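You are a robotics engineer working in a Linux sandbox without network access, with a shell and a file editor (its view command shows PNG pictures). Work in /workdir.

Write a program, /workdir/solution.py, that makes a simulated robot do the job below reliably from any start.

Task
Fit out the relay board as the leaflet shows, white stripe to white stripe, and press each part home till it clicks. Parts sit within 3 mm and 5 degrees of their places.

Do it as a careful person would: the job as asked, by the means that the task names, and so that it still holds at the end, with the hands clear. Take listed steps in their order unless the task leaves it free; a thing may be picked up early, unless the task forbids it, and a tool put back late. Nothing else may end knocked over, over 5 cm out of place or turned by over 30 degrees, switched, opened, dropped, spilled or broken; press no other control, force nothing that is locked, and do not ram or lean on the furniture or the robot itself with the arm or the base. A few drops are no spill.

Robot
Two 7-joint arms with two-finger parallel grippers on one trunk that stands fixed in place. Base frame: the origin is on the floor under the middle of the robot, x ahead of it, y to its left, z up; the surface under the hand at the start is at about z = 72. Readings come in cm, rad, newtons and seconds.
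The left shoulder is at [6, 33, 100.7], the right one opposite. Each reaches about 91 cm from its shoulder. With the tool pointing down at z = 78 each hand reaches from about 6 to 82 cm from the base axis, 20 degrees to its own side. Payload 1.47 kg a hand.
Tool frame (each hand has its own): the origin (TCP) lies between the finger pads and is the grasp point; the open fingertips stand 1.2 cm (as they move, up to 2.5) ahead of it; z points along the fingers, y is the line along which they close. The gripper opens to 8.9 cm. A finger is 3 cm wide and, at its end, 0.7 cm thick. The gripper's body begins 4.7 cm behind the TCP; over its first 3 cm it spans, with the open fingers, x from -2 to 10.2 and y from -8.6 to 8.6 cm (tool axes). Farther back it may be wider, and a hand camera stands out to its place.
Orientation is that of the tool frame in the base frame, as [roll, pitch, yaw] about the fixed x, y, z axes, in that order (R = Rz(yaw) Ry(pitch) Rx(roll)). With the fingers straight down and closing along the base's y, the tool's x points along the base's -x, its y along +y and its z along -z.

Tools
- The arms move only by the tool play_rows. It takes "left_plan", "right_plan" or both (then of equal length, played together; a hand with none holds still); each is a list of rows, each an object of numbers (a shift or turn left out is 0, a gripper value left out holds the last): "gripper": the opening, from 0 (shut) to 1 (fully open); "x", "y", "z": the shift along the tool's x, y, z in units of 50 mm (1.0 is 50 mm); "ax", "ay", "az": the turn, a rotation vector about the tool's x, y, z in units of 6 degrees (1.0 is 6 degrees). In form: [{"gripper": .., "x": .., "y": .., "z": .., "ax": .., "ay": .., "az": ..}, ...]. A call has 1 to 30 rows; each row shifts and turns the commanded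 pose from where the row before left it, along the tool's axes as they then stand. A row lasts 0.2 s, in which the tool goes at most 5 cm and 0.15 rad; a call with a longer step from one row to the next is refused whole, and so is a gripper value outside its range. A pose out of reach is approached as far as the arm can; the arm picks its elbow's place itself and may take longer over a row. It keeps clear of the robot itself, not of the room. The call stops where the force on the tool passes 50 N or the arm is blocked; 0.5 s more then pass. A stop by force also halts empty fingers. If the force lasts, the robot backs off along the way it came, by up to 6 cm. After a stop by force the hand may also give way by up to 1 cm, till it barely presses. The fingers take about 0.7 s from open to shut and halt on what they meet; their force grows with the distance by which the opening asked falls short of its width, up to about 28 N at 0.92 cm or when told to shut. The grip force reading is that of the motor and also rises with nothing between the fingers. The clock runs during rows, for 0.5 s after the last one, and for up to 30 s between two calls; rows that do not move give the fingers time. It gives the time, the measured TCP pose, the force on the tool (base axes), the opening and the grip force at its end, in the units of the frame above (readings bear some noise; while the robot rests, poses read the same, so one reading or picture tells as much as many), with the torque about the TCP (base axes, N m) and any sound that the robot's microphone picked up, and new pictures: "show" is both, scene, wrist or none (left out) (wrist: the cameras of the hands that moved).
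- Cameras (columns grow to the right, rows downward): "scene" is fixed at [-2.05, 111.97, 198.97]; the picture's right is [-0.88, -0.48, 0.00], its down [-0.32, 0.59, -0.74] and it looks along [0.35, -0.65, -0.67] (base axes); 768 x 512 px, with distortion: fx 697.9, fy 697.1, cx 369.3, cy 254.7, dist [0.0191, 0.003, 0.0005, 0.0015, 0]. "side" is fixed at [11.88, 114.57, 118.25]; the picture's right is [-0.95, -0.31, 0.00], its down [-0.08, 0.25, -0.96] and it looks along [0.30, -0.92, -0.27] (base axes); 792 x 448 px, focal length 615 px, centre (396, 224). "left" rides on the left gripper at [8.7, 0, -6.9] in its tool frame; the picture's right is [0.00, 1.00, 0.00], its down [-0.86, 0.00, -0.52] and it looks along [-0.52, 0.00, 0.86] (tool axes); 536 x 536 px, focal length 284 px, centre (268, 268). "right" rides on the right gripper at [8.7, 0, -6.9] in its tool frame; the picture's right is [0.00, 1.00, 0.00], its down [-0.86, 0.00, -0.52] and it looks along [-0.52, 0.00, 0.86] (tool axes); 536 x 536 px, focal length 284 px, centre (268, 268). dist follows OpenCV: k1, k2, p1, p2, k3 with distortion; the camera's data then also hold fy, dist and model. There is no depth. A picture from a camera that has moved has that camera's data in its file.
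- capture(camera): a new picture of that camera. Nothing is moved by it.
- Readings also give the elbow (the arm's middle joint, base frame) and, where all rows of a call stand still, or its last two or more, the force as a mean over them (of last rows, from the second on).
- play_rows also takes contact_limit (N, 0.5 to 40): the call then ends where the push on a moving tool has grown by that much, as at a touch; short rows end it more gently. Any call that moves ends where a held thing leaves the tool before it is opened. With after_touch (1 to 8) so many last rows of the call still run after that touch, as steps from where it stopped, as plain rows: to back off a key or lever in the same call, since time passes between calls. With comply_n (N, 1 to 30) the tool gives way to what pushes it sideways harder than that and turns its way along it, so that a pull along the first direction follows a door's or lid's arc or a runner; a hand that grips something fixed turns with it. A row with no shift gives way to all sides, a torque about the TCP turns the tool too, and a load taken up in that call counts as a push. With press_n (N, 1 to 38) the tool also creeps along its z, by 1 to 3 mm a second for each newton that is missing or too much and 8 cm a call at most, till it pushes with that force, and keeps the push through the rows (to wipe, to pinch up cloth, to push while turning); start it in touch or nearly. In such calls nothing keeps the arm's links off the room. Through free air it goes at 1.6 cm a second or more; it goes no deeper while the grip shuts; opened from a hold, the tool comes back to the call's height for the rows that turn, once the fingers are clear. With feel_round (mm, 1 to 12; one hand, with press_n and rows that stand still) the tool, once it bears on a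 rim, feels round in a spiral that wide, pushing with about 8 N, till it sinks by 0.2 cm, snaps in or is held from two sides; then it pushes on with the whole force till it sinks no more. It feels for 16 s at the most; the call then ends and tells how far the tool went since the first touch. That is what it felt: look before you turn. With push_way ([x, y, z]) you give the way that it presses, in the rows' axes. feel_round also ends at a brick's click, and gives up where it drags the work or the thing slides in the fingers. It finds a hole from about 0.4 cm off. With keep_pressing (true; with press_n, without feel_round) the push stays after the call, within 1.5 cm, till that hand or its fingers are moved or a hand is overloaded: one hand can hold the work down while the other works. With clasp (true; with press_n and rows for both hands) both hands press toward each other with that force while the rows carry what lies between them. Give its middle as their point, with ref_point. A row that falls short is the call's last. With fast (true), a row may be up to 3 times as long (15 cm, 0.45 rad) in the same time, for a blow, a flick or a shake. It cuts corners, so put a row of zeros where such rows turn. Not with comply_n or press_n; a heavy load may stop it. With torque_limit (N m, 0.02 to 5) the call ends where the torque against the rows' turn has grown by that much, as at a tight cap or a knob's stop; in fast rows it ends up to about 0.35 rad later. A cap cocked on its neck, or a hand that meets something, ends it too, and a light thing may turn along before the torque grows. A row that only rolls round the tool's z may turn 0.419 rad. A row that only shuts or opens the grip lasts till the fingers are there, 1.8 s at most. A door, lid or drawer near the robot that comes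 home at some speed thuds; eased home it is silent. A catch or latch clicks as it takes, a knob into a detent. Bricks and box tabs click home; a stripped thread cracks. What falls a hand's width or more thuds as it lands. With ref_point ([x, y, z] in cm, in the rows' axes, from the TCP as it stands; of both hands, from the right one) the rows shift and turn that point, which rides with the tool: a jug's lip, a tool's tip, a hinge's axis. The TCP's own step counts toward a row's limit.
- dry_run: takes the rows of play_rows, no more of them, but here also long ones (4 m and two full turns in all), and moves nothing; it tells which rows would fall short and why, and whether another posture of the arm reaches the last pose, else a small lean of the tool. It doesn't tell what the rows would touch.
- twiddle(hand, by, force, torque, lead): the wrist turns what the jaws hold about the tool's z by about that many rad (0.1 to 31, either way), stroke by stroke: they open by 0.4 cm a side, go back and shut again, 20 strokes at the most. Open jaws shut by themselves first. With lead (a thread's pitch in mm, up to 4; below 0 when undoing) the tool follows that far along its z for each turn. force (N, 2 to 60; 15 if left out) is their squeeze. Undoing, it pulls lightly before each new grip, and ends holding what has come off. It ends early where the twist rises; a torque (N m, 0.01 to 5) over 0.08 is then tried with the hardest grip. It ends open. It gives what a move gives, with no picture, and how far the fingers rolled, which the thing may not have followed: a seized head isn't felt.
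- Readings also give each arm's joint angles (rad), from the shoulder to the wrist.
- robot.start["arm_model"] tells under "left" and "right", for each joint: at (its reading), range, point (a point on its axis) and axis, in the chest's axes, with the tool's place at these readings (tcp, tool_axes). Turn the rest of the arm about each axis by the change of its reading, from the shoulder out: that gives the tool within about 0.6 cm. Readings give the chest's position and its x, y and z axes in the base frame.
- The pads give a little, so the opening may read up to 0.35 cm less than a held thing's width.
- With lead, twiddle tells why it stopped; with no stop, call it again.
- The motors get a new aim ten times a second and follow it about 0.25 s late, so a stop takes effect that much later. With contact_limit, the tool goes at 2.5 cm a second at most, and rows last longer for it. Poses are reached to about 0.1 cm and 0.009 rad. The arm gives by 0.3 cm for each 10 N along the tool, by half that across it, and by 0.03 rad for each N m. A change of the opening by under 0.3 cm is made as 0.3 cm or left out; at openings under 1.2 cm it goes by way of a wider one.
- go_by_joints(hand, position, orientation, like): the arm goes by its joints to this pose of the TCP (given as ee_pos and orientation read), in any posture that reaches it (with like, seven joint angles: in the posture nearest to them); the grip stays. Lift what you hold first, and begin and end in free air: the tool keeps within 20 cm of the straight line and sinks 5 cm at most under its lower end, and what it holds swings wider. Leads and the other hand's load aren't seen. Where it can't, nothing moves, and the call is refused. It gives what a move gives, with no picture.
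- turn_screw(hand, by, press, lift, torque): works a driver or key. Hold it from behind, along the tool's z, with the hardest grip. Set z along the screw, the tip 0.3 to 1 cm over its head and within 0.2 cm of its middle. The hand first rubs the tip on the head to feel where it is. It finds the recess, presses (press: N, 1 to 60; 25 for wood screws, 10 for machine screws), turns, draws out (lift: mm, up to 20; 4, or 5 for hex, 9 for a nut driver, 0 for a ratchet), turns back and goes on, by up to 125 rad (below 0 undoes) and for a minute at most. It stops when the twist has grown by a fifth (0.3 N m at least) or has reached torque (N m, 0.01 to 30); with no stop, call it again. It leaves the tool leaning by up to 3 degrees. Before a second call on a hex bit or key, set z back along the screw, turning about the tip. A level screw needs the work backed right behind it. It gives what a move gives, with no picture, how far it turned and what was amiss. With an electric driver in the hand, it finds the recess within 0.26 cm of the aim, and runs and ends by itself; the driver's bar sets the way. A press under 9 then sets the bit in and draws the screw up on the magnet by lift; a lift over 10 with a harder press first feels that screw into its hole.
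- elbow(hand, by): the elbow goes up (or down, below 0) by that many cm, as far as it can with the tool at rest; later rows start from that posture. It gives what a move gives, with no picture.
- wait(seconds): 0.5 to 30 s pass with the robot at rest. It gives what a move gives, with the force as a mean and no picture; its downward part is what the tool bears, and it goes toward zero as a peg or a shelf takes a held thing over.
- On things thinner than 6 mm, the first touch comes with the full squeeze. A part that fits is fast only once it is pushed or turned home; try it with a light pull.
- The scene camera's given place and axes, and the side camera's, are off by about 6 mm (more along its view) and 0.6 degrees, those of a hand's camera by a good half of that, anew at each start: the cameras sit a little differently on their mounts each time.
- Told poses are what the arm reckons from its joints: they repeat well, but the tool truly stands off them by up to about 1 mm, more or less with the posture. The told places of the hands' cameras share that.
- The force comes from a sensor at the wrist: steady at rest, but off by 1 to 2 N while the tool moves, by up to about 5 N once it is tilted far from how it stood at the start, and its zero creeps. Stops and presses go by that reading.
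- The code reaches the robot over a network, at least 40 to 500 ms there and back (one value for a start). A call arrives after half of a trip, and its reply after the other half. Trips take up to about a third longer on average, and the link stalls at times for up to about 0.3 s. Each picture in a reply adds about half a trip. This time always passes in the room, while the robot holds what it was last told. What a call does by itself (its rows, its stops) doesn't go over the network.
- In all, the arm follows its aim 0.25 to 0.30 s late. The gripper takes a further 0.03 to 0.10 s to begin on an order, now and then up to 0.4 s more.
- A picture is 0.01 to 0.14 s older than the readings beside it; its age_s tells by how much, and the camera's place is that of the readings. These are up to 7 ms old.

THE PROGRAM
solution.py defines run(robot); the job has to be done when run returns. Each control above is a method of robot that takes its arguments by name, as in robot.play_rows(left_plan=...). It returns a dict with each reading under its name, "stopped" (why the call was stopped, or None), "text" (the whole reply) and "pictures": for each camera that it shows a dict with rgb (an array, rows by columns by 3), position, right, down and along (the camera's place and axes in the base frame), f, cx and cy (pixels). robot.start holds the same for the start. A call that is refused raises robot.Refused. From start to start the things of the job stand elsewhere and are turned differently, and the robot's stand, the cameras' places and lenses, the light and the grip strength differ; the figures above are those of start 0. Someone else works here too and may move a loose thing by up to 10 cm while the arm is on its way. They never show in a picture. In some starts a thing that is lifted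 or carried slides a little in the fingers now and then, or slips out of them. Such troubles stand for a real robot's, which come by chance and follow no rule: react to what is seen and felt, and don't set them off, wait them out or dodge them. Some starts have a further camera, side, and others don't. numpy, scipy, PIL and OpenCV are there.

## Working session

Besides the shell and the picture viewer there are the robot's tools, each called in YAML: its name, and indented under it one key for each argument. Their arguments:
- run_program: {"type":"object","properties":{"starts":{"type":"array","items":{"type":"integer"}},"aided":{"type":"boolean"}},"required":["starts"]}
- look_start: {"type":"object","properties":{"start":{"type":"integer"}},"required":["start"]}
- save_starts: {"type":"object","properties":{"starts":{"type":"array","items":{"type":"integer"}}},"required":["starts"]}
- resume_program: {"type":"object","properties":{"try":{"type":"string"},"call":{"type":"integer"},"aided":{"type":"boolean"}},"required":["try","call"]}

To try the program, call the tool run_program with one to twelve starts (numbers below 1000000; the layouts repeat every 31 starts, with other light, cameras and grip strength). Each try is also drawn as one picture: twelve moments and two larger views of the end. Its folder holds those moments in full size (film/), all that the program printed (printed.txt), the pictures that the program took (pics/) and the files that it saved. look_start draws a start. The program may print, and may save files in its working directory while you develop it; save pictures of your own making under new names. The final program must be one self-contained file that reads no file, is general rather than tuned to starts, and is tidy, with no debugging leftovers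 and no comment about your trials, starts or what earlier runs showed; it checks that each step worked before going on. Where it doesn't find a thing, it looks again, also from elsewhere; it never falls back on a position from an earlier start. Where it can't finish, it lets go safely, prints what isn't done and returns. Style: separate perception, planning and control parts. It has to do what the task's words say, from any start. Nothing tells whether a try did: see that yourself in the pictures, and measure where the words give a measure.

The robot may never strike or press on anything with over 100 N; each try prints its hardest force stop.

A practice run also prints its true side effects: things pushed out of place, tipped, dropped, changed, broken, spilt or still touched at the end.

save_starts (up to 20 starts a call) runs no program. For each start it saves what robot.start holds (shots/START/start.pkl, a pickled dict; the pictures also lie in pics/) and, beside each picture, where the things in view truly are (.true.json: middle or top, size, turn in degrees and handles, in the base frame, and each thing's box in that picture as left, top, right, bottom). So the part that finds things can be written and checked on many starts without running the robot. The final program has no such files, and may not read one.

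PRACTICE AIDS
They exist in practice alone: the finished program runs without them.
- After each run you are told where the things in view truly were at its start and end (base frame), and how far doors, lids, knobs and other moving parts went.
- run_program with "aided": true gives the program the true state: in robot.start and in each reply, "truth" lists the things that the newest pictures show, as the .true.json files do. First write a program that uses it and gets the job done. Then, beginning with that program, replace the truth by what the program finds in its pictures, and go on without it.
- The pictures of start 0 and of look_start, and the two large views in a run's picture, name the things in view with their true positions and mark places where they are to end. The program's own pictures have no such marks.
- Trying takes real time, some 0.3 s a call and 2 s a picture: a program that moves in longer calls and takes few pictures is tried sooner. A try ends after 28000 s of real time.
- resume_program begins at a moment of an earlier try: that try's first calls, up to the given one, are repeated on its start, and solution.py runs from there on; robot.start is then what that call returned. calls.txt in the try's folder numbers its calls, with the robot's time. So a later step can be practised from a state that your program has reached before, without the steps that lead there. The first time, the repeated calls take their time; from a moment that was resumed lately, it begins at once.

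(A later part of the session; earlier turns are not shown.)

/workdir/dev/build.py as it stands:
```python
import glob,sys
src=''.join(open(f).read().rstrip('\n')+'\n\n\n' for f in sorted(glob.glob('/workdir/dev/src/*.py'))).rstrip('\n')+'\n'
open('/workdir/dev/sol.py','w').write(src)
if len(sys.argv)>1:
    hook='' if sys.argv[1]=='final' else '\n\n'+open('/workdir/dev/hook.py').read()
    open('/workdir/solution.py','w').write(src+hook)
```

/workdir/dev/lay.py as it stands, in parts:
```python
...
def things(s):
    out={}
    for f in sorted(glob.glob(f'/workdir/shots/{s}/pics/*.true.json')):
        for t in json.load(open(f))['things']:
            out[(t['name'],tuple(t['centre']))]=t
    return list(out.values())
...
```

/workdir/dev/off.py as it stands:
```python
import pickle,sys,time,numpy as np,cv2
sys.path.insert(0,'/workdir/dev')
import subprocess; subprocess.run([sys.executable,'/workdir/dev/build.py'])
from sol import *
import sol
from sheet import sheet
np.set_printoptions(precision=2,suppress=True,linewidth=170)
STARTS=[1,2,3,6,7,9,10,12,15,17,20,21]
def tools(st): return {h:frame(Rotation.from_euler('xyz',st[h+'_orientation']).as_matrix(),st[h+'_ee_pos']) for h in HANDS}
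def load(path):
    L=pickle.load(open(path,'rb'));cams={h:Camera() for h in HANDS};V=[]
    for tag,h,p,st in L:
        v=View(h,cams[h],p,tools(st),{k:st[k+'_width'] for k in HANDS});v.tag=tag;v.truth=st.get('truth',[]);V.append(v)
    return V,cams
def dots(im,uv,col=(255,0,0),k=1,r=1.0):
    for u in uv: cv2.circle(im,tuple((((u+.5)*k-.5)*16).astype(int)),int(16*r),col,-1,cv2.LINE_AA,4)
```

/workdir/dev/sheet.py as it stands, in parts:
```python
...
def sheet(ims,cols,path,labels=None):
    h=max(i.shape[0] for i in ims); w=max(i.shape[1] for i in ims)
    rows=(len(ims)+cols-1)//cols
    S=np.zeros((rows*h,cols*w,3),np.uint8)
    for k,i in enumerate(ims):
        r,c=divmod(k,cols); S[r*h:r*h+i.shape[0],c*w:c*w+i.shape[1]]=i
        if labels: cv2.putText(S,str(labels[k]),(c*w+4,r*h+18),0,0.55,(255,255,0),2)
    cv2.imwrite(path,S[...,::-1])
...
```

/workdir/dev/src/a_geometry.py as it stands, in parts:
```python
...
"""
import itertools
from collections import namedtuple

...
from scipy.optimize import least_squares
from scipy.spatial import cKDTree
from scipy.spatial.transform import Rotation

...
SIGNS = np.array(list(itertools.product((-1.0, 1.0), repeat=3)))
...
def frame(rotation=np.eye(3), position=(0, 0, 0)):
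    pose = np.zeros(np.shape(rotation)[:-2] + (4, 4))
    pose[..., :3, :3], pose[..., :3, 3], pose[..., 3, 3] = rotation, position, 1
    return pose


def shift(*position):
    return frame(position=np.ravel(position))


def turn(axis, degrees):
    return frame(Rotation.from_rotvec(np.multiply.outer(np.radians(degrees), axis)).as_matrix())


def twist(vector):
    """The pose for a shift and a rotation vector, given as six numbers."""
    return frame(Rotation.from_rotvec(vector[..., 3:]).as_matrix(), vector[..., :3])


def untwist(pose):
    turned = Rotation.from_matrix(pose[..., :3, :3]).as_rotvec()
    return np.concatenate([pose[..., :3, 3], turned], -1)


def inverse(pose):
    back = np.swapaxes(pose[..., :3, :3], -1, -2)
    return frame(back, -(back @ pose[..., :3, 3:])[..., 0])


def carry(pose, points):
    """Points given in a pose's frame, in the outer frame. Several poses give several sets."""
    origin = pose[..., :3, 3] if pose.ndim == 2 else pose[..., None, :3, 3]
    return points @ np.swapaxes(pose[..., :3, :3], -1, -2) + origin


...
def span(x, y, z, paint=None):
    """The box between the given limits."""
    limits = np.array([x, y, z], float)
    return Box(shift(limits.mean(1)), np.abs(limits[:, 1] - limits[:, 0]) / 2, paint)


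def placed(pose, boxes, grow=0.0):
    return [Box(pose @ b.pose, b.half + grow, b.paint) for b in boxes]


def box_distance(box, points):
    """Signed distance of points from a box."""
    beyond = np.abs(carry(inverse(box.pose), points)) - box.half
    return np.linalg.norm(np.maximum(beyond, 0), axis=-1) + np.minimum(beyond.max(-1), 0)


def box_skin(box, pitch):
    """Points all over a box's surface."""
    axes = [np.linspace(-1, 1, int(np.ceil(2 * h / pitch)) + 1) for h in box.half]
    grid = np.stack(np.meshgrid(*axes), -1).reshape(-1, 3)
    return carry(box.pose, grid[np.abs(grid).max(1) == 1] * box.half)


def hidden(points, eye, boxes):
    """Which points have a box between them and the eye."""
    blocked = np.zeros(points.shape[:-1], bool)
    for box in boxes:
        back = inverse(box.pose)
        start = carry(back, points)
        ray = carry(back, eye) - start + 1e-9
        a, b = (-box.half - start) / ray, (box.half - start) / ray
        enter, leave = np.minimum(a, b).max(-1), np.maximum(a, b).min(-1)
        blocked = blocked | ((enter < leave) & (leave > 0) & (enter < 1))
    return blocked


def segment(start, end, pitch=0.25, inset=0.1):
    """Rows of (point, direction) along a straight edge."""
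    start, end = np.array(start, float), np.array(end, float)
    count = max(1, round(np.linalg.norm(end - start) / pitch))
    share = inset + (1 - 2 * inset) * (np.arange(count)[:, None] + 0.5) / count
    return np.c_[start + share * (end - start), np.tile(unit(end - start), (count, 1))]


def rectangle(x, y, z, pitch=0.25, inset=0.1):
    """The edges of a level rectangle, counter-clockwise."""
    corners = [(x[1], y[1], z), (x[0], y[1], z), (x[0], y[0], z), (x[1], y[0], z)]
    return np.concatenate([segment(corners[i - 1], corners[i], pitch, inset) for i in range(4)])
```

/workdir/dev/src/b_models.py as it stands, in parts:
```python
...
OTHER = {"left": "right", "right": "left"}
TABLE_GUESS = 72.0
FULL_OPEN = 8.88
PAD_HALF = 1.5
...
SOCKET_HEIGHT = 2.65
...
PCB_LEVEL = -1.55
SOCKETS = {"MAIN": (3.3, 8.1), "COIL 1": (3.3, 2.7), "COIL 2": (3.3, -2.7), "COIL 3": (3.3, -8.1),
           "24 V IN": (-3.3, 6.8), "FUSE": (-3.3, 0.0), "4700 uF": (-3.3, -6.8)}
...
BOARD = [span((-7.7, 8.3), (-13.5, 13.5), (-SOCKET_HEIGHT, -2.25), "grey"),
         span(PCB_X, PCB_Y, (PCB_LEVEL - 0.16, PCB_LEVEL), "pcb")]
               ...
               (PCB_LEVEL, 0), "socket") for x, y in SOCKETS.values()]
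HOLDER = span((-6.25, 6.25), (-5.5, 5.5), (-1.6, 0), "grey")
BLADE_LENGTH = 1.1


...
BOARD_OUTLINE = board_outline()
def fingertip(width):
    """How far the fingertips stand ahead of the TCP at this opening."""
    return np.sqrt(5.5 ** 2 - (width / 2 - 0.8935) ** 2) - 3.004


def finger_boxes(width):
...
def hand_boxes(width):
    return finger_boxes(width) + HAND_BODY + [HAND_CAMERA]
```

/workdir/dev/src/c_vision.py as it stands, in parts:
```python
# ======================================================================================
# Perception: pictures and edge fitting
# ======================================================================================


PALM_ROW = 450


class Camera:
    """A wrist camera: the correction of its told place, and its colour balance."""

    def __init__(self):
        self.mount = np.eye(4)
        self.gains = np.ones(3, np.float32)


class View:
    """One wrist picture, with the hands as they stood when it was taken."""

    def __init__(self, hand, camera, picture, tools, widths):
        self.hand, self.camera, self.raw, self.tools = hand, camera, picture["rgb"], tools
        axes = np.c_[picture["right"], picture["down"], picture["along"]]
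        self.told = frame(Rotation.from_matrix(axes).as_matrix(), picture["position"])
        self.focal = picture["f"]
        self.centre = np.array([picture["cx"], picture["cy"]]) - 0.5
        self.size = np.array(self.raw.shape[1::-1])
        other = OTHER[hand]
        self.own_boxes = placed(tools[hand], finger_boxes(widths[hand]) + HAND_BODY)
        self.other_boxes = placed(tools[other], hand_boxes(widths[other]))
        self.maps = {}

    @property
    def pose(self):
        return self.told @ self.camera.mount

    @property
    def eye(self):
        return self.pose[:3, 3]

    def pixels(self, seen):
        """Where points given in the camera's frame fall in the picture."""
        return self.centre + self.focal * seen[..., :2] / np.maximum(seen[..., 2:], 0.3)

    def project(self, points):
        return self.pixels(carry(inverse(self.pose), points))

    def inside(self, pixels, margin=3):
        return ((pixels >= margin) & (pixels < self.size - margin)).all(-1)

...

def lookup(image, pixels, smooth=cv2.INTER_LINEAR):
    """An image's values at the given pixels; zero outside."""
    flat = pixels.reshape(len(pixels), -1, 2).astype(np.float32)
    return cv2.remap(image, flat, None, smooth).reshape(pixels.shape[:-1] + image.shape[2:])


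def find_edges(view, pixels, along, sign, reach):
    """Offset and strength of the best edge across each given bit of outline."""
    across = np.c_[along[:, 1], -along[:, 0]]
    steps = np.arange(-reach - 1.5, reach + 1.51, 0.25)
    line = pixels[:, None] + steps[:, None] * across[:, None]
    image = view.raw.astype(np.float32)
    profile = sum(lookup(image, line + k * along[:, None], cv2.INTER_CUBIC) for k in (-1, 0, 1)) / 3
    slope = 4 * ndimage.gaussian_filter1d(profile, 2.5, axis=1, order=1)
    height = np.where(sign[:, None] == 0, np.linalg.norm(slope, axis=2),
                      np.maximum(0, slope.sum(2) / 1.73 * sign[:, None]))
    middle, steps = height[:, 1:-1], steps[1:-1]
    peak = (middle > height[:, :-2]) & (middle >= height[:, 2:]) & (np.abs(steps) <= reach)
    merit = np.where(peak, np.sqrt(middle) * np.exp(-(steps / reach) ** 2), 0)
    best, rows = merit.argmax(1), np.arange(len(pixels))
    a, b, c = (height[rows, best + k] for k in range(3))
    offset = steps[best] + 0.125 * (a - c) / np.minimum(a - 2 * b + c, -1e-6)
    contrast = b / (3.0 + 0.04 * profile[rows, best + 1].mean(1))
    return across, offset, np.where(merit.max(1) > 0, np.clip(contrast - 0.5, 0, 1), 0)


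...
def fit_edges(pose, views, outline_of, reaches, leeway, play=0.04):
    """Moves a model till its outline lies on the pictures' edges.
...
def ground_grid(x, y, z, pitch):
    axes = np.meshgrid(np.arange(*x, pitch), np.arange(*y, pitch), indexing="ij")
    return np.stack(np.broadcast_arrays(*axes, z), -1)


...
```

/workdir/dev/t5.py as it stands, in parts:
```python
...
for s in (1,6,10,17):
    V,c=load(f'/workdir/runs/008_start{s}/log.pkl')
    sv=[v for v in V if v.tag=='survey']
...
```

View /workdir/dev/a.png

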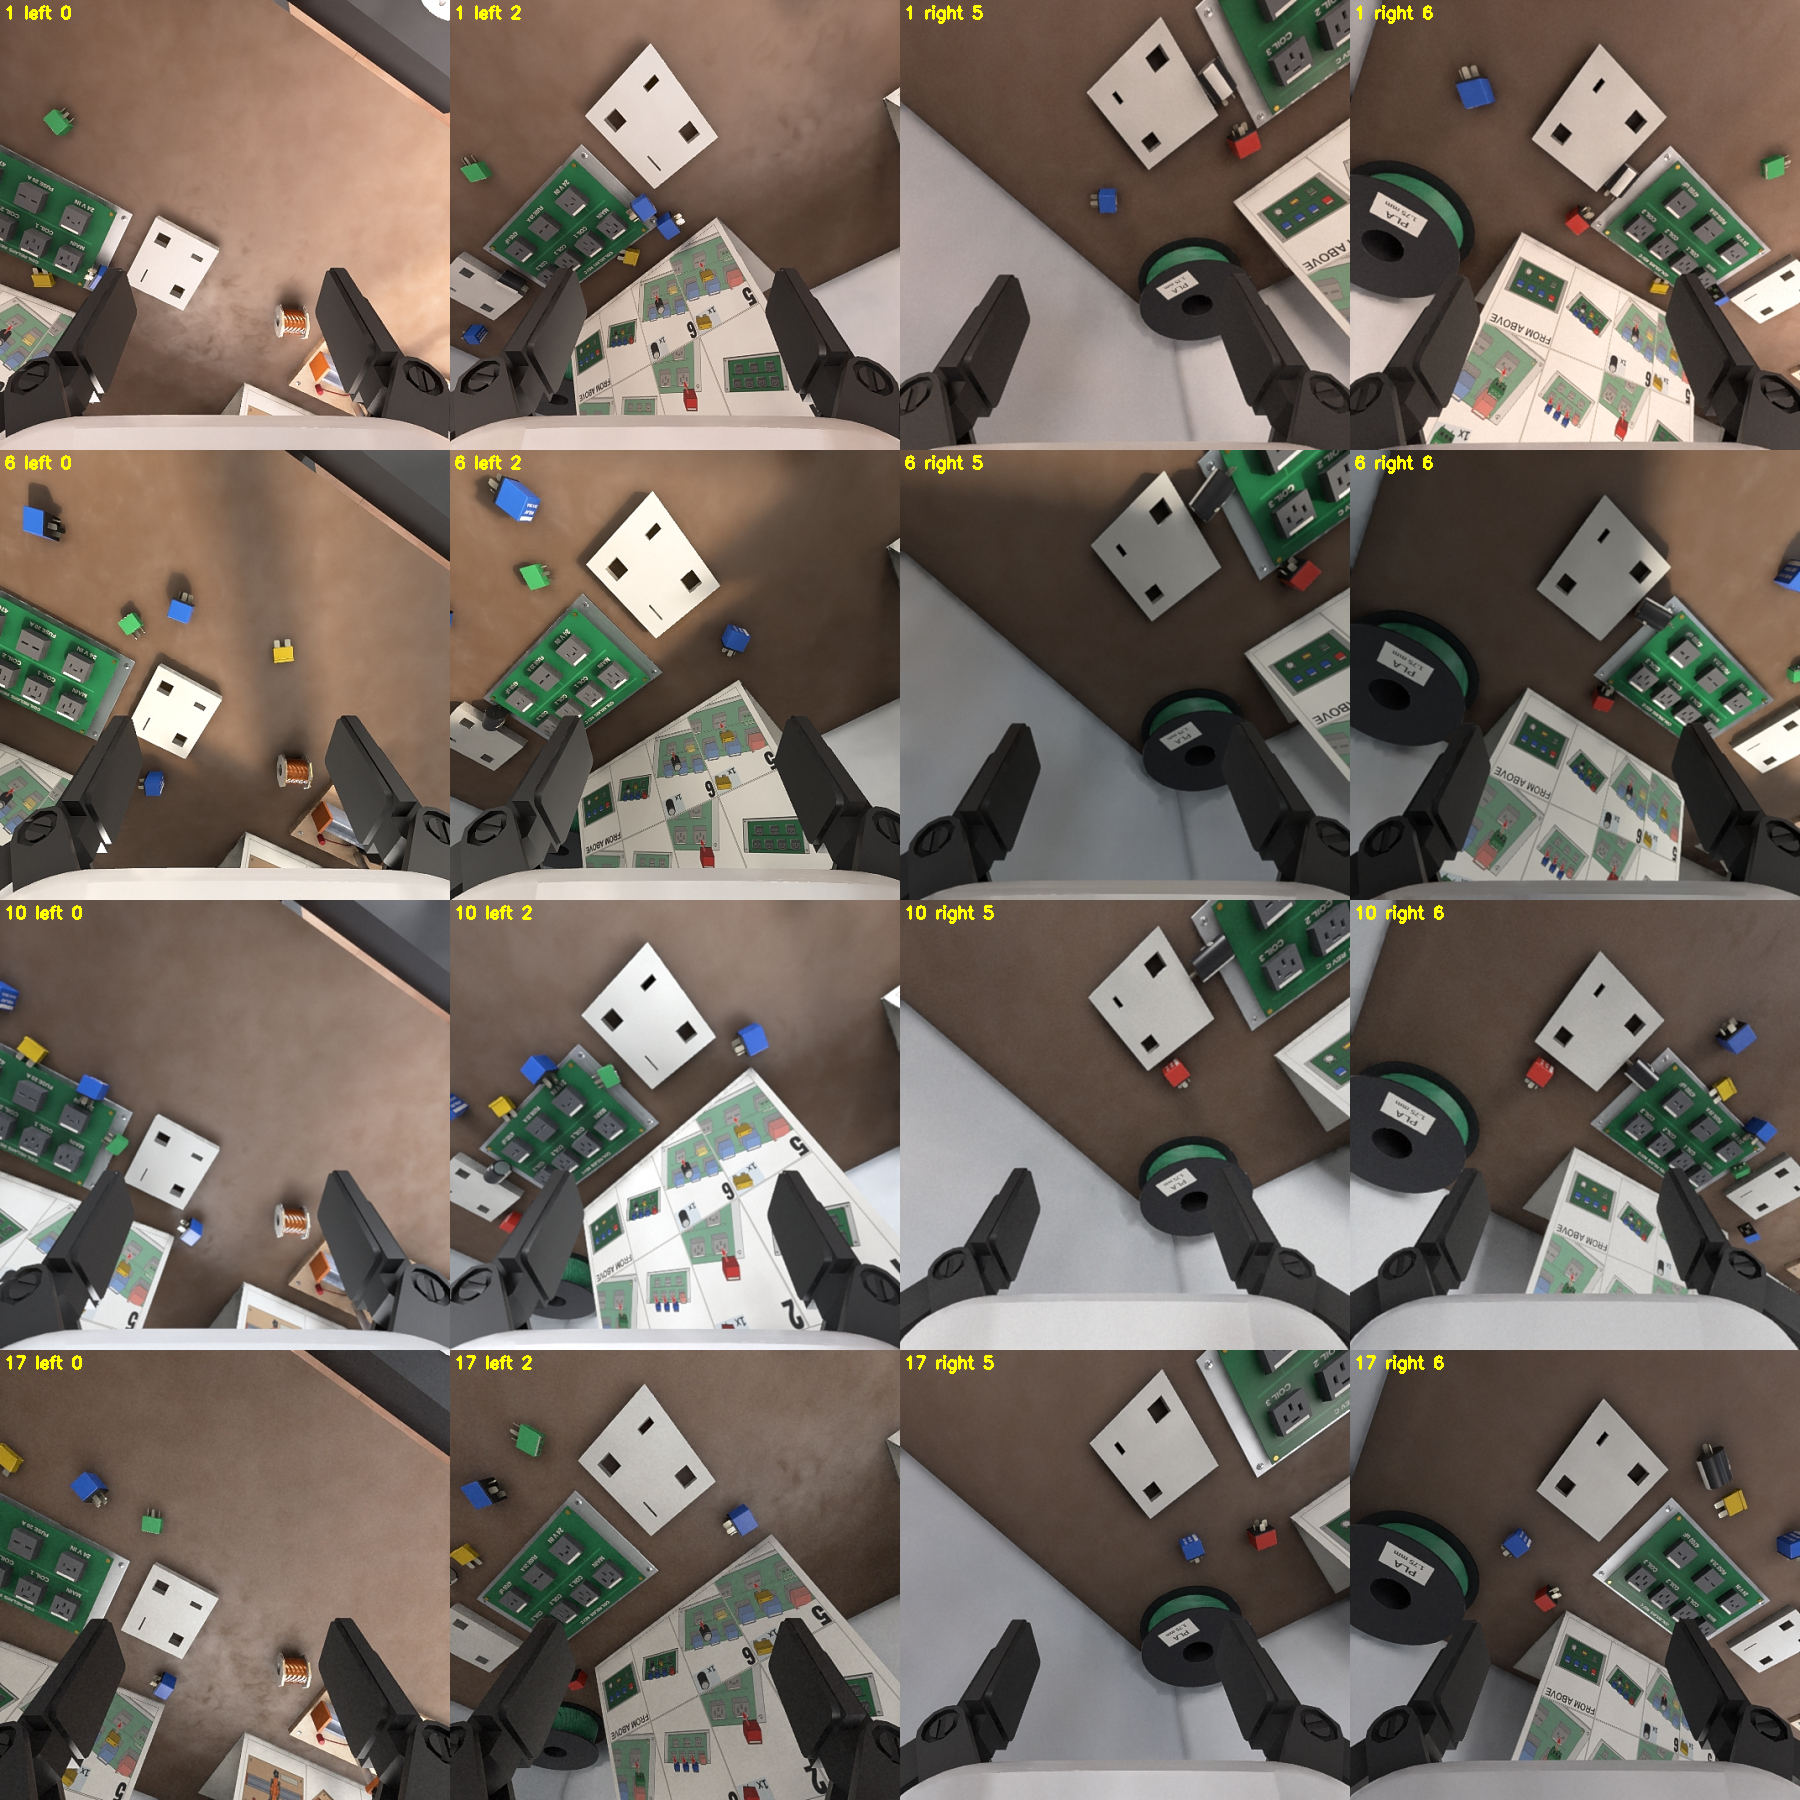

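```bash
cd /workdir/dev; python - <<'E'
import re
s=open('src/a_geometry.py').read()
old=s[s.index('def hidden('):s.index('def segment(')]
new='''def cast(eye, rays, box):
    """How many ray lengths from the eye each ray enters the box; infinite where it misses."""
    start = carry(inverse(box.pose), eye)
    ray = rays @ box.pose[:3, :3] + 1e-9
    a, b = (-box.half - start) / ray, (box.half - start) / ray
    enter, leave = np.minimum(a, b).max(-1), np.maximum(a, b).min(-1)
    return np.where((enter < leave) & (leave > 0), enter, np.inf)


def hidden(points, eye, boxes):
    """Which points have a box between them and the eye."""
    return np.any([cast(eye, points - eye, box) < 1 for box in boxes], 0)


def box_gap(relative, half_a, half_b):
    """The widest gap that a plane leaves between two boxes; relative is b's pose in a's frame."""
    axes, offset = relative[:, :3, :3], relative[:, :3, 3]
    spread = np.abs(axes)
    gaps = [np.abs(offset) - half_a - (spread * half_b[:, None]).sum(2),
            np.abs((axes * offset[..., None]).sum(1)) - half_b - (spread * half_a[..., None]).sum(1)]
    for i in range(3):
        j, k = (i + 1) % 3, (i + 2) % 3
        reach = half_a[:, [j]] * spread[:, k] + half_a[:, [k]] * spread[:, j]
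        reach += np.roll(half_b, 1, 1) * np.roll(spread[:, i], -1, 1)
        reach += np.roll(half_b, -1, 1) * np.roll(spread[:, i], 1, 1)
        distance = np.abs(offset[:, [k]] * axes[:, j] - offset[:, [j]] * axes[:, k])
        sine = np.hypot(axes[:, j], axes[:, k])
        gaps.append(np.where(sine > 0.05, (distance - reach) / np.maximum(sine, 0.05), -np.inf))
    return np.max(gaps, (0, 2))


def clearance(poses, boxes, obstacles, enough=3.0):
    """For each pose, the gap between the boxes that ride on it and the obstacles, up to enough."""
    riding = poses[:, None] @ np.array([b.pose for b in boxes])
    halves = np.array([b.half for b in boxes])
    least = np.full(len(poses), enough)
    for obstacle in obstacles:
        near = box_distance(obstacle, riding[..., :3, 3]) < np.linalg.norm(halves, axis=1) + enough
        pose, box = np.nonzero(near)
        if len(pose):
            relative = inverse(obstacle.pose) @ riding[pose, box]
            np.minimum.at(least, pose, box_gap(relative, obstacle.half[None], halves[box]))
    return least


def climb(score, guesses, spread, rng, rounds=7, size=300):
    """Random search for the pose near the guesses that scores best; spread is six numbers."""
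    poses, scores = guesses, score(guesses)
    for scale in np.geomspace(1, 0.06, rounds):
        best = np.argsort(-scores)[:10]
        moves = twist(rng.normal(size=(size, 6)) * scale * np.array(spread))
        fresh = poses[rng.choice(best, size)] @ moves
        poses, scores = np.r_[poses[best], fresh], np.r_[scores[best], score(fresh)]
    return poses[scores.argmax()], scores.max()


'''
s=s.replace(old,new)
s=s.replace("from scipy.spatial import cKDTree\n","")
open('src/a_geometry.py','w').write(s)

s=open('src/b_models.py').read()
s=s.replace('''HOLDER = span((-6.25, 6.25), (-5.5, 5.5), (-1.6, 0), "grey")
BLADE_LENGTH = 1.1
''','''
# The holders' and the leaflet's frames lie on the table, the leaflet's at the middle of its foot.
HOLDER = span((-6.25, 6.25), (-5.5, 5.5), (0, 1.6), "holder")
LEAFLET_SLOPE = turn(Y, 27)
LEAFLET, = placed(LEAFLET_SLOPE, [span((0, 14), (-21, 21), (0, 30), "clutter")])
CLUTTER_HEIGHT = 7.0
''')
s+='''

def pad_outline():
    """Edges of the open fingers that stand out in the hand's own camera."""
    y, z = FULL_OPEN / 2, fingertip(FULL_OPEN)
    edges = np.r_[segment((-1.1, y + 0.068, z), (1.0, y + 0.068, z)),
                  segment((-1.5, y + 0.028, z - 3.0), (-1.5, y + 0.028, z - 0.4)),
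                  segment((1.5, y + 0.62, z - 0.123), (1.5, y + 0.3, z - 0.123), 0.1),
                  segment((1.5, y + 0.763, z - 0.9), (1.5, y + 0.763, z - 0.1))]
    return np.c_[np.r_[edges, edges * [1, -1, 1, 1, -1, 1]], np.zeros(2 * len(edges))]
'''
open('src/b_models.py','w').write(s)

s=open('src/c_vision.py').read()
a=s.index('class Camera:'); b=s.index('def lookup(')
s=s[:a]+'''class Camera:
    """A wrist camera: the correction of its told place, and the tint it gives to grey things."""

    def __init__(self):
        self.mount = np.eye(4)
        self.tint = np.zeros(3, np.float32)


class View:
    """One wrist picture, with the hands as they stood when it was taken."""

    def __init__(self, hand, camera, picture, tools, widths):
        self.hand, self.camera, self.raw, self.tool = hand, camera, picture["rgb"], tools[hand]
        axes = np.c_[picture["right"], picture["down"], picture["along"]]
        self.told = frame(Rotation.from_matrix(axes).as_matrix(), picture["position"])
        self.focal = picture["f"]
        self.centre = np.array([picture["cx"], picture["cy"]]) - 0.5
        self.size = np.array([self.raw.shape[1], PALM_ROW])
        self.hands = placed(tools[hand], finger_boxes(widths[hand]))
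        self.hands += placed(tools[OTHER[hand]], hand_boxes(widths[OTHER[hand]]))

    @property
    def pose(self):
        return self.told @ self.camera.mount

    @property
    def eye(self):
        return self.pose[:3, 3]

    def pixels(self, seen):
        """Where points given in the camera's frame fall in the picture."""
        return self.centre + self.focal * seen[..., :2] / np.maximum(seen[..., 2:], 0.3)

    def project(self, points):
        return self.pixels(carry(inverse(self.pose), points))

    def inside(self, pixels, margin=0):
        return ((pixels >= margin) & (pixels < self.size - margin)).all(-1)

    def colours(self):
        """Red and blue against green, and brightness, all on a log scale."""
        smooth = cv2.GaussianBlur(self.raw[:PALM_ROW].astype(np.float32), (0, 0), 0.8)
        red, green, blue = cv2.split(np.log(smooth + 6))
        return np.dstack([red - green, blue - green, (red + green + blue) / 3]) - self.camera.tint

    def silhouette(self, boxes, grow=0.0):
        """Mask of the pixels that the boxes cover."""
        canvas = np.zeros(self.size[::-1], np.uint8)
        for box in placed(inverse(self.pose), boxes, grow):
            seen = box_skin(box, 6.0)
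            corners = self.pixels(seen[seen[:, 2] > 0.5])
            if len(corners) > 2:
                hull = cv2.convexHull(np.clip(corners * 8, -3e4, 3e4).astype(np.int32))
                cv2.fillConvexPoly(canvas, hull, 1, shift=3)
        return canvas > 0


'''+s[b:]
a=s.index('# ======================================================================================\n# Perception: the board')
head=s[:a]
open('src/c_vision.py','w').write(head)
open('src/d_room.py','w').write('''# ======================================================================================
# Perception: the board, the cameras' true places and the rest of the table
# ======================================================================================


def pattern_score(views, pattern, blur):
    """A function that tells how well poses of a pattern match the views, up to about 1.

    A pattern has rows of a point, how green it is and how much brighter than its surroundings.
    """
    cues = []
    for view in views:
        red, blue, bright = cv2.split(view.colours())
        is_open = np.float32(~view.silhouette(view.hands, 0.15))
        green = np.clip(8 * np.minimum(-red - 0.11, 0.05 - blue), -1, 1)
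        around = [cv2.GaussianBlur(layer, (0, 0), 4 * blur) for layer in (bright * is_open, is_open)]
        brighter = np.clip(2 * (bright - around[0] / (around[1] + 1e-3)), -1, 1)
        cues.append(cv2.GaussianBlur(np.dstack([green * is_open, brighter * is_open]), (0, 0), blur))

    def score(poses):
        points = carry(poses, pattern[:, :3])
        seen = sum(lookup(cue, view.project(points)) for view, cue in zip(views, cues))
        return (seen * pattern[:, 3:]).sum((1, 2)) / np.abs(pattern[:, 3:]).sum() / len(views)

    return score


def board_pattern():
    flat = ground_grid((-9.0, 9.6), (-13.5, 13.6), PCB_LEVEL, 0.9).reshape(-1, 3)
    off_socket = np.min([box_distance(b, flat) for b in BOARD[2:]], 0) > 0.6
    on_pcb = box_distance(BOARD[1], flat) < 0.01
    rows = [np.c_[flat, 2.0 * on_pcb - 1, 0 * on_pcb][off_socket]]
    for name, (x, y) in SOCKETS.items():
        for dx, dy in itertools.product((-1.446, -0.7, 0.6, 1.446), (-1.1, -0.4, 0.4, 1.1)):
            bright = 2 * np.sign(dx) if abs(dx) > 1 and name != "FUSE" else 0
            rows.append([[x + dx, y + dy, 0, -2, bright]])
    return np.concatenate(rows)


def rim_pattern(inside, outside):
    """The pattern of a bright thing on the table, from points in and round its outline."""
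    return np.concatenate([np.c_[points, np.tile([0, sign / len(points)], (len(points), 1))]
                           for points, sign in ((inside, 1), (outside, -1))])


def fit_board(view, pose, reaches, cover=()):
    """The board's pose as one picture shows it; cover lists boxes that may stand in the way."""
    def outline_of(view, pose):
        boxes = placed(pose, BOARD[2:], -0.02) + placed(np.eye(4), view.hands + list(cover), 0.15)
        return BOARD_OUTLINE[~hidden(carry(pose, BOARD_OUTLINE[:, :3]), view.eye, boxes)]

    return fit_edges(pose, [view], outline_of, reaches, [1, 1, 1, 0.02, 0.02, 0.05])


def sight_board(view, guesses, spread, rng):
    """The fit of the board near the best of the guesses, or None."""
    score = pattern_score([view], board_pattern(), 1.5)
    pose, match = max((climb(score, guess[None], spread, rng) for guess in guesses),
                      key=lambda found: found[1])
    fit = fit_board(view, pose, (4, 3, 2, 1.5))
    return fit if match > 0.25 and fit.support > 0.5 else None


def find_board(view, rng):
    """The board's pose from one picture, or None."""
    grid = ground_grid(*WORK_AREA, TABLE_GUESS + SOCKET_HEIGHT + PCB_LEVEL, 0.5)
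    green = likeness(view.colours(), "green")
    share = ndimage.uniform_filter(lookup(green, view.project(grid)), 32)
    for _ in range(3):
        x, y, _ = grid[np.unravel_index(share.argmax(), share.shape)]
        guesses = shift(x, y, TABLE_GUESS + SOCKET_HEIGHT) @ turn(Z, np.arange(0, 360, 90))
        fit = sight_board(view, guesses, [1.5, 2.5, 0.2, 0, 0, 0.25], rng)
        if fit:
            return fit.pose
        share[np.hypot(grid[..., 0] - x, grid[..., 1] - y) < 12] = 0
    return None


def sight_fingers(views):
    """The fit of a hand's open fingers in the mean of its pictures, which blurs all else."""
    mean = copy.copy(views[0])
    mean.raw = np.mean([view.raw for view in views], 0)
    leeway = [1, 1, 1, 0.03, 0.03, 0.03]
    return fit_edges(mean.tool, [mean], lambda view, pose: pad_outline(), (7, 4, 2), leeway)


def calibrate(views, board, rng):
    """Sets the cameras' mounts and tints from their views of the board; returns its pose."""
    sightings, cameras = [], {view.hand: view.camera for view in views}

    def note(view, fit, truly):
        seen = inverse(view.pose) @ fit.pose
        lever = np.eye(6)
        lever[:3, 3:] = np.cross(np.eye(3), inverse(seen)[:3, 3])
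        arm_error = lever @ np.diag([0.04] * 3 + [0.001] * 3) ** 2 @ lever.T
        weight = np.linalg.cholesky(np.linalg.inv(np.linalg.inv(fit.information) + arm_error)).T
        sightings.append((view, seen, weight, truly))

    def unpack(x):
        return shift(x[:3]) @ turn(Z, np.degrees(x[3])), dict(zip(cameras, twist(x[4:].reshape(-1, 6))))

    def misfit(x):
        board, mounts = unpack(x)
        rows = [weight @ untwist(inverse(view.told @ mounts[view.hand] @ seen) @ truly(board))
                for view, seen, weight, truly in sightings]
        play = x[4:].reshape(-1, 6) / ([0.4] * 3 + [0.007] * 3)
        return np.r_[np.ravel(rows), play.ravel(), (x[2] - SOCKET_HEIGHT - TABLE_GUESS) / 0.04]

    for hand, camera in cameras.items():
        own, greys = [view for view in views if view.hand == hand], []
        fingers = sight_fingers(own)
        if fingers.support > 0.7:
            note(own[0], fingers, lambda board, tool=own[0].tool: tool)
        for view in own:
            fit = sight_board(view, [board], [0.5, 0.5, 0.3, 0, 0, 0.01], rng)
            if fit:
                note(view, fit, lambda board: board)
                tops = view.project(carry(fit.pose, np.array([(x - 1.2, y - 1, 0) for x, y in SOCKETS.values()])))
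                greys += list(lookup(view.colours(), tops[None])[0, view.inside(tops, 3)])
        if greys:
            camera.tint = camera.tint + np.float32(np.median(greys, 0) * [1, 1, 0])
    start = np.r_[untwist(board)[[0, 1, 2, 5]], np.zeros(6 * len(cameras))]
    board, mounts = unpack(least_squares(misfit, start, loss="soft_l1", f_scale=2).x)
    for hand, camera in cameras.items():
        camera.mount = mounts[hand]
    return board


def find_leaflet(views, board, rng):
    """The pose of the leaflet that stands behind the board."""
    def border(grow):
        foot = [(-min(grow, 0), y, 0) for y in np.linspace(-19, 19, 14)]
        sides = [(0, side * (21 + grow), z) for side in (1, -1) for z in np.linspace(1.5, 9, 7)]
        points = carry(LEAFLET_SLOPE, np.array([(0, y, x) for x, y, _ in foot] + sides))
        points[:len(foot), 0] -= max(grow, 0)
        return points

    score = pattern_score(views, rim_pattern(border(-0.6), border(0.8)), 2.0)
    places = ground_grid((9, 24), (-18, 18), -SOCKET_HEIGHT, 1.0).reshape(-1, 3)
    guesses = board @ frame(position=places, rotation=np.tile(np.eye(3), (len(places), 1, 1)))
    return climb(score, guesses, [0.8, 2, 0, 0, 0, 0.06], rng)[0]


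def find_holders(views, board, rng):
    """The poses of the white blocks on both sides of the board."""
    x, y, top = HOLDER.half * [1, 1, 2]
    inside = rectangle((0.7 - x, x - 0.7), (0.7 - y, y - 0.7), top, 1.5)[:, :3]
    outside = rectangle((-x - 1.3, x + 1.3), (-y - 1.3, y + 1.3), 0.5, 1.5)[:, :3]
    score = pattern_score(views, rim_pattern(inside, outside), 3.0)
    outline = rectangle((-x, x), (-y, y), top, 0.7)
    outline = np.c_[outline, np.ones(len(outline))]

    def outline_of(view, pose):
        return outline[~hidden(carry(pose, outline[:, :3]), view.eye, view.hands)]

    holders = []
    for across in ((16, 34), (-34, -16)):
        places = ground_grid((-14, 6), across, -SOCKET_HEIGHT, 1.5).reshape(-1, 3)
        guesses = board @ frame(position=places, rotation=np.tile(np.eye(3), (len(places), 1, 1)))
        pose, _ = climb(score, guesses, [1, 1, 0, 0, 0, 0.15], rng)
        fit = fit_edges(pose, views, outline_of, (6, 3, 2), [1, 1, 1e-3, 1e-4, 1e-4, 0.1])
        print(fit.support)
        if fit.support > 0.4:
            holders.append(fit.pose)
    return holders


def bare_table(view, grid):
    """Which points of a grid on the table this picture shows to be bare."""
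    brown = likeness(cv2.GaussianBlur(view.colours(), (0, 0), 1.0), "brown")
    return lookup(brown * ~view.silhouette(view.hands, 0.3), view.project(grid)) > 0.5
''')
s=open('src/c_vision.py').read()
s=s.replace('''def find_edges(''','''def likeness(colours, paint):
    """How well colours suit a paint, from 0 to 1."""
    red, blue = colours[..., 0], colours[..., 1]
    if paint == "grey":
        return np.clip((0.27 - np.hypot(red, blue)) / 0.13, 0, 1)
    (a, b), least, most = PAINTS[paint]
    depth, aside = a * red + b * blue, np.abs(a * blue - b * red)
    margin = np.min([depth - least, most - depth, 0.07 + 0.35 * depth - aside], 0)
    return np.clip(0.5 + margin / 0.1, 0, 1)


def find_edges(''')
s=s.replace('''PALM_ROW = 450
''','''PALM_ROW = 450
# A paint's direction among the tints (red against green, blue against green), and its depth.
PAINTS = {"red": ((0.99, -0.15), 0.45, 9), "blue": ((-0.62, 0.78), 0.22, 9),
          "yellow": ((0.15, -0.99), 0.48, 9), "green": ((-0.84, -0.54), 0.22, 9),
          "brown": ((0.74, -0.67), 0.09, 0.55)}
''')
open('src/c_vision.py','w').write(s)
s=open('src/a_geometry.py').read()
s=s.replace("import itertools\n","import copy\nimport itertools\n")
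s=s.replace('''    pose = np.zeros(np.shape(rotation)[:-2] + (4, 4))
''','''    pose = np.zeros(np.broadcast_shapes(np.shape(rotation)[:-2], np.shape(position)[:-1]) + (4, 4))
''')
open('src/a_geometry.py','w').write(s)
s=open('src/d_room.py').read()
s=s.replace("frame(position=places, rotation=np.tile(np.eye(3), (len(places), 1, 1)))","frame(position=places)")
open('src/d_room.py','w').write(s)
s=open('src/b_models.py').read()
s=s.replace("FULL_OPEN = 8.88","WORK_AREA = ((20, 95), (-75, 55))\nFULL_OPEN = 8.88")
open('src/b_models.py','w').write(s)
E
cat > t6.py <<'E'
from off import *
out={};ims=[]
for s in STARTS:
    t0=time.time()
    V,c=load(f'/workdir/runs/008_start{s}/log.pkl');rng=np.random.default_rng(0)
    V=[v for v in V if v.tag in('survey','board')]
    B=find_board(V[0],rng)
    B=calibrate(V,B,rng);t1=time.time()
    sv=[v for v in V if v.tag=='survey']
    L=find_leaflet(sv,B,rng);H=find_holders(sv,B,rng)
    rel=lambda P:(untwist(inverse(B)@P)*[1,1,1,57,57,57])[[0,1,5]]
    print(s,untwist(B)[[0,1,2,5]]*[1,1,1,57],'L',rel(L),'H',[rel(h) for h in H],[c[h].tint[:2] for h in c],'%.1f %.1f'%(t1-t0,time.time()-t1))
    out[s]=(B,{h:(c[h].mount,c[h].tint) for h in c},L,H)
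    g=ground_grid(*WORK_AREA,72.0,0.5)
    free=sum(bare_table(v,g).astype(int) for v in V)
    im=np.dstack([np.minimum(free,3)*60+(free>0)*70]*3).astype(np.uint8)
    for b in placed(B,BOARD[:1])+[x for h in H for x in placed(h,[HOLDER])]+placed(L,[span((0,.5),(-21,21),(0,1))]):
        p=carry(b.pose,SIGNS*b.half)[:,:2];p=((p-[20,-75])*2)[:,::-1]
        cv2.polylines(im,[cv2.convexHull(p.round().astype(np.int32))],True,(255,0,0))
    ims.append(cv2.resize(im[::-1,::-1],None,fx=2,fy=2,interpolation=0))
pickle.dump(out,open('room.pkl','wb'));sheet(ims,3,'a.png',STARTS)
E
python t6.py
```

```text
0.9793413801397863
0.8654507814764636
1 [61.17 -1.99 74.73 -0.02] L [14.97  0.12  4.18] H [array([-3.16, 22.49, -0.01]), array([ -3.21, -22.44,  -0.06])] [array([ 0.07, -0.  ], dtype=float32), array([ 0.08, -0.02], dtype=float32)] 2.1 0.5
0.9695066803014625
0.8815361332464644
2 [66.26 -1.89 74.59  0.07] L [13.74 12.3   7.81] H [array([-3.19, 22.51,  0.02]), array([ -3.2 , -22.44,   0.01])] [array([ 0.01, -0.  ], dtype=float32), array([ 0.09, -0.02], dtype=float32)] 2.3 0.4
0.9612795464332788
0.8333168112870611
3 [61.16 -2.05 74.64 -0.05] L [16.    1.14 -0.44] H [array([-3.21, 22.48,  0.02]), array([ -3.21, -22.51,  -0.08])] [array([ 0.03, -0.02], dtype=float32), array([-0.04,  0.01], dtype=float32)] 2.0 0.4
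0.9583381490704957
0.9163560727216312
6 [ 61.24 -12.    74.66   0.04] L [17.45  1.08 -0.02] H [array([-3.16, 22.56,  0.03]), array([ -3.2 , -22.51,  -0.04])] [array([ 0.05, -0.05], dtype=float32), array([ 0.02, -0.02], dtype=float32)] 1.9 0.5
0.9369939814281545
0.9747415812738915
7 [ 61.21 -17.08  74.66   0.05] L [12.47  2.75  4.29] H [array([-3.2 , 22.47,  0.05]), array([ -3.19, -22.52,  -0.03])] [array([-0.03,  0.06], dtype=float32), array([-0.05,  0.05], dtype=float32)] 1.7 0.4
0.9572044722855518
0.942281482156187
9 [66.23 -2.01 74.65 -0.08] L [12.73 11.34 -4.92] H [array([-3.16, 22.47,  0.06]), array([ -3.19, -22.54,  -0.02])] [array([-0.03,  0.07], dtype=float32), array([-0.04,  0.06], dtype=float32)] 1.9 0.4
0.9055130400636099
0.7774209271062719
10 [61.1  -7.04 74.61 -0.05] L [11.91  8.56  5.27] H [array([-3.22, 22.47, -0.03]), array([ -3.19, -22.47,   0.03])] [array([-0.03,  0.06], dtype=float32), array([-0.01,  0.04], dtype=float32)] 2.2 0.4
0.9142675584070084
0.9109076535393349
12 [66.21 -1.93 74.66 -0.08] L [11.84  4.16  2.66] H [array([-3.2 , 22.55,  0.07]), array([ -3.22, -22.49,  -0.  ])] [array([-0.03,  0.05], dtype=float32), array([-0.03,  0.05], dtype=float32)] 2.1 0.5
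0.9645403751601377
0.893253411937376
15 [66.2  -2.   74.65 -0.03] L [15.11  3.96 -3.8 ] H [array([-3.19, 22.54,  0.01]), array([ -3.21, -22.53,  -0.03])] [array([-0.02,  0.09], dtype=float32), array([-0.03,  0.07], dtype=float32)] 2.2 0.5
0.976332748847385
0.9698556483122392
17 [61.1  -1.92 74.67 -0.13] L [15.83  9.07  2.73] H [array([-3.22, 22.5 ,  0.05]), array([ -3.18, -22.45,   0.01])] [array([0.  , 0.01], dtype=float32), array([0.  , 0.03], dtype=float32)] 2.3 0.5
0.9284396106464528
0.8233446766962971
20 [ 61.19 -12.1   74.66   0.02] L [15.65  8.35  3.31] H [array([-3.22, 22.56, -0.02]), array([ -3.22, -22.54,  -0.15])] [array([0.  , 0.01], dtype=float32), array([0., 0.], dtype=float32)] 2.1 0.5
0.9520251806932496
0.9185868816141374
21 [66.22 -7.03 74.64 -0.03] L [14.35 -1.69 -0.91] H [array([-3.19, 22.54,  0.02]), array([ -3.18, -22.53,  -0.11])] [array([ 0.02, -0.05], dtype=float32), array([ 0.01, -0.04], dtype=float32)] 2.2 0.5
```

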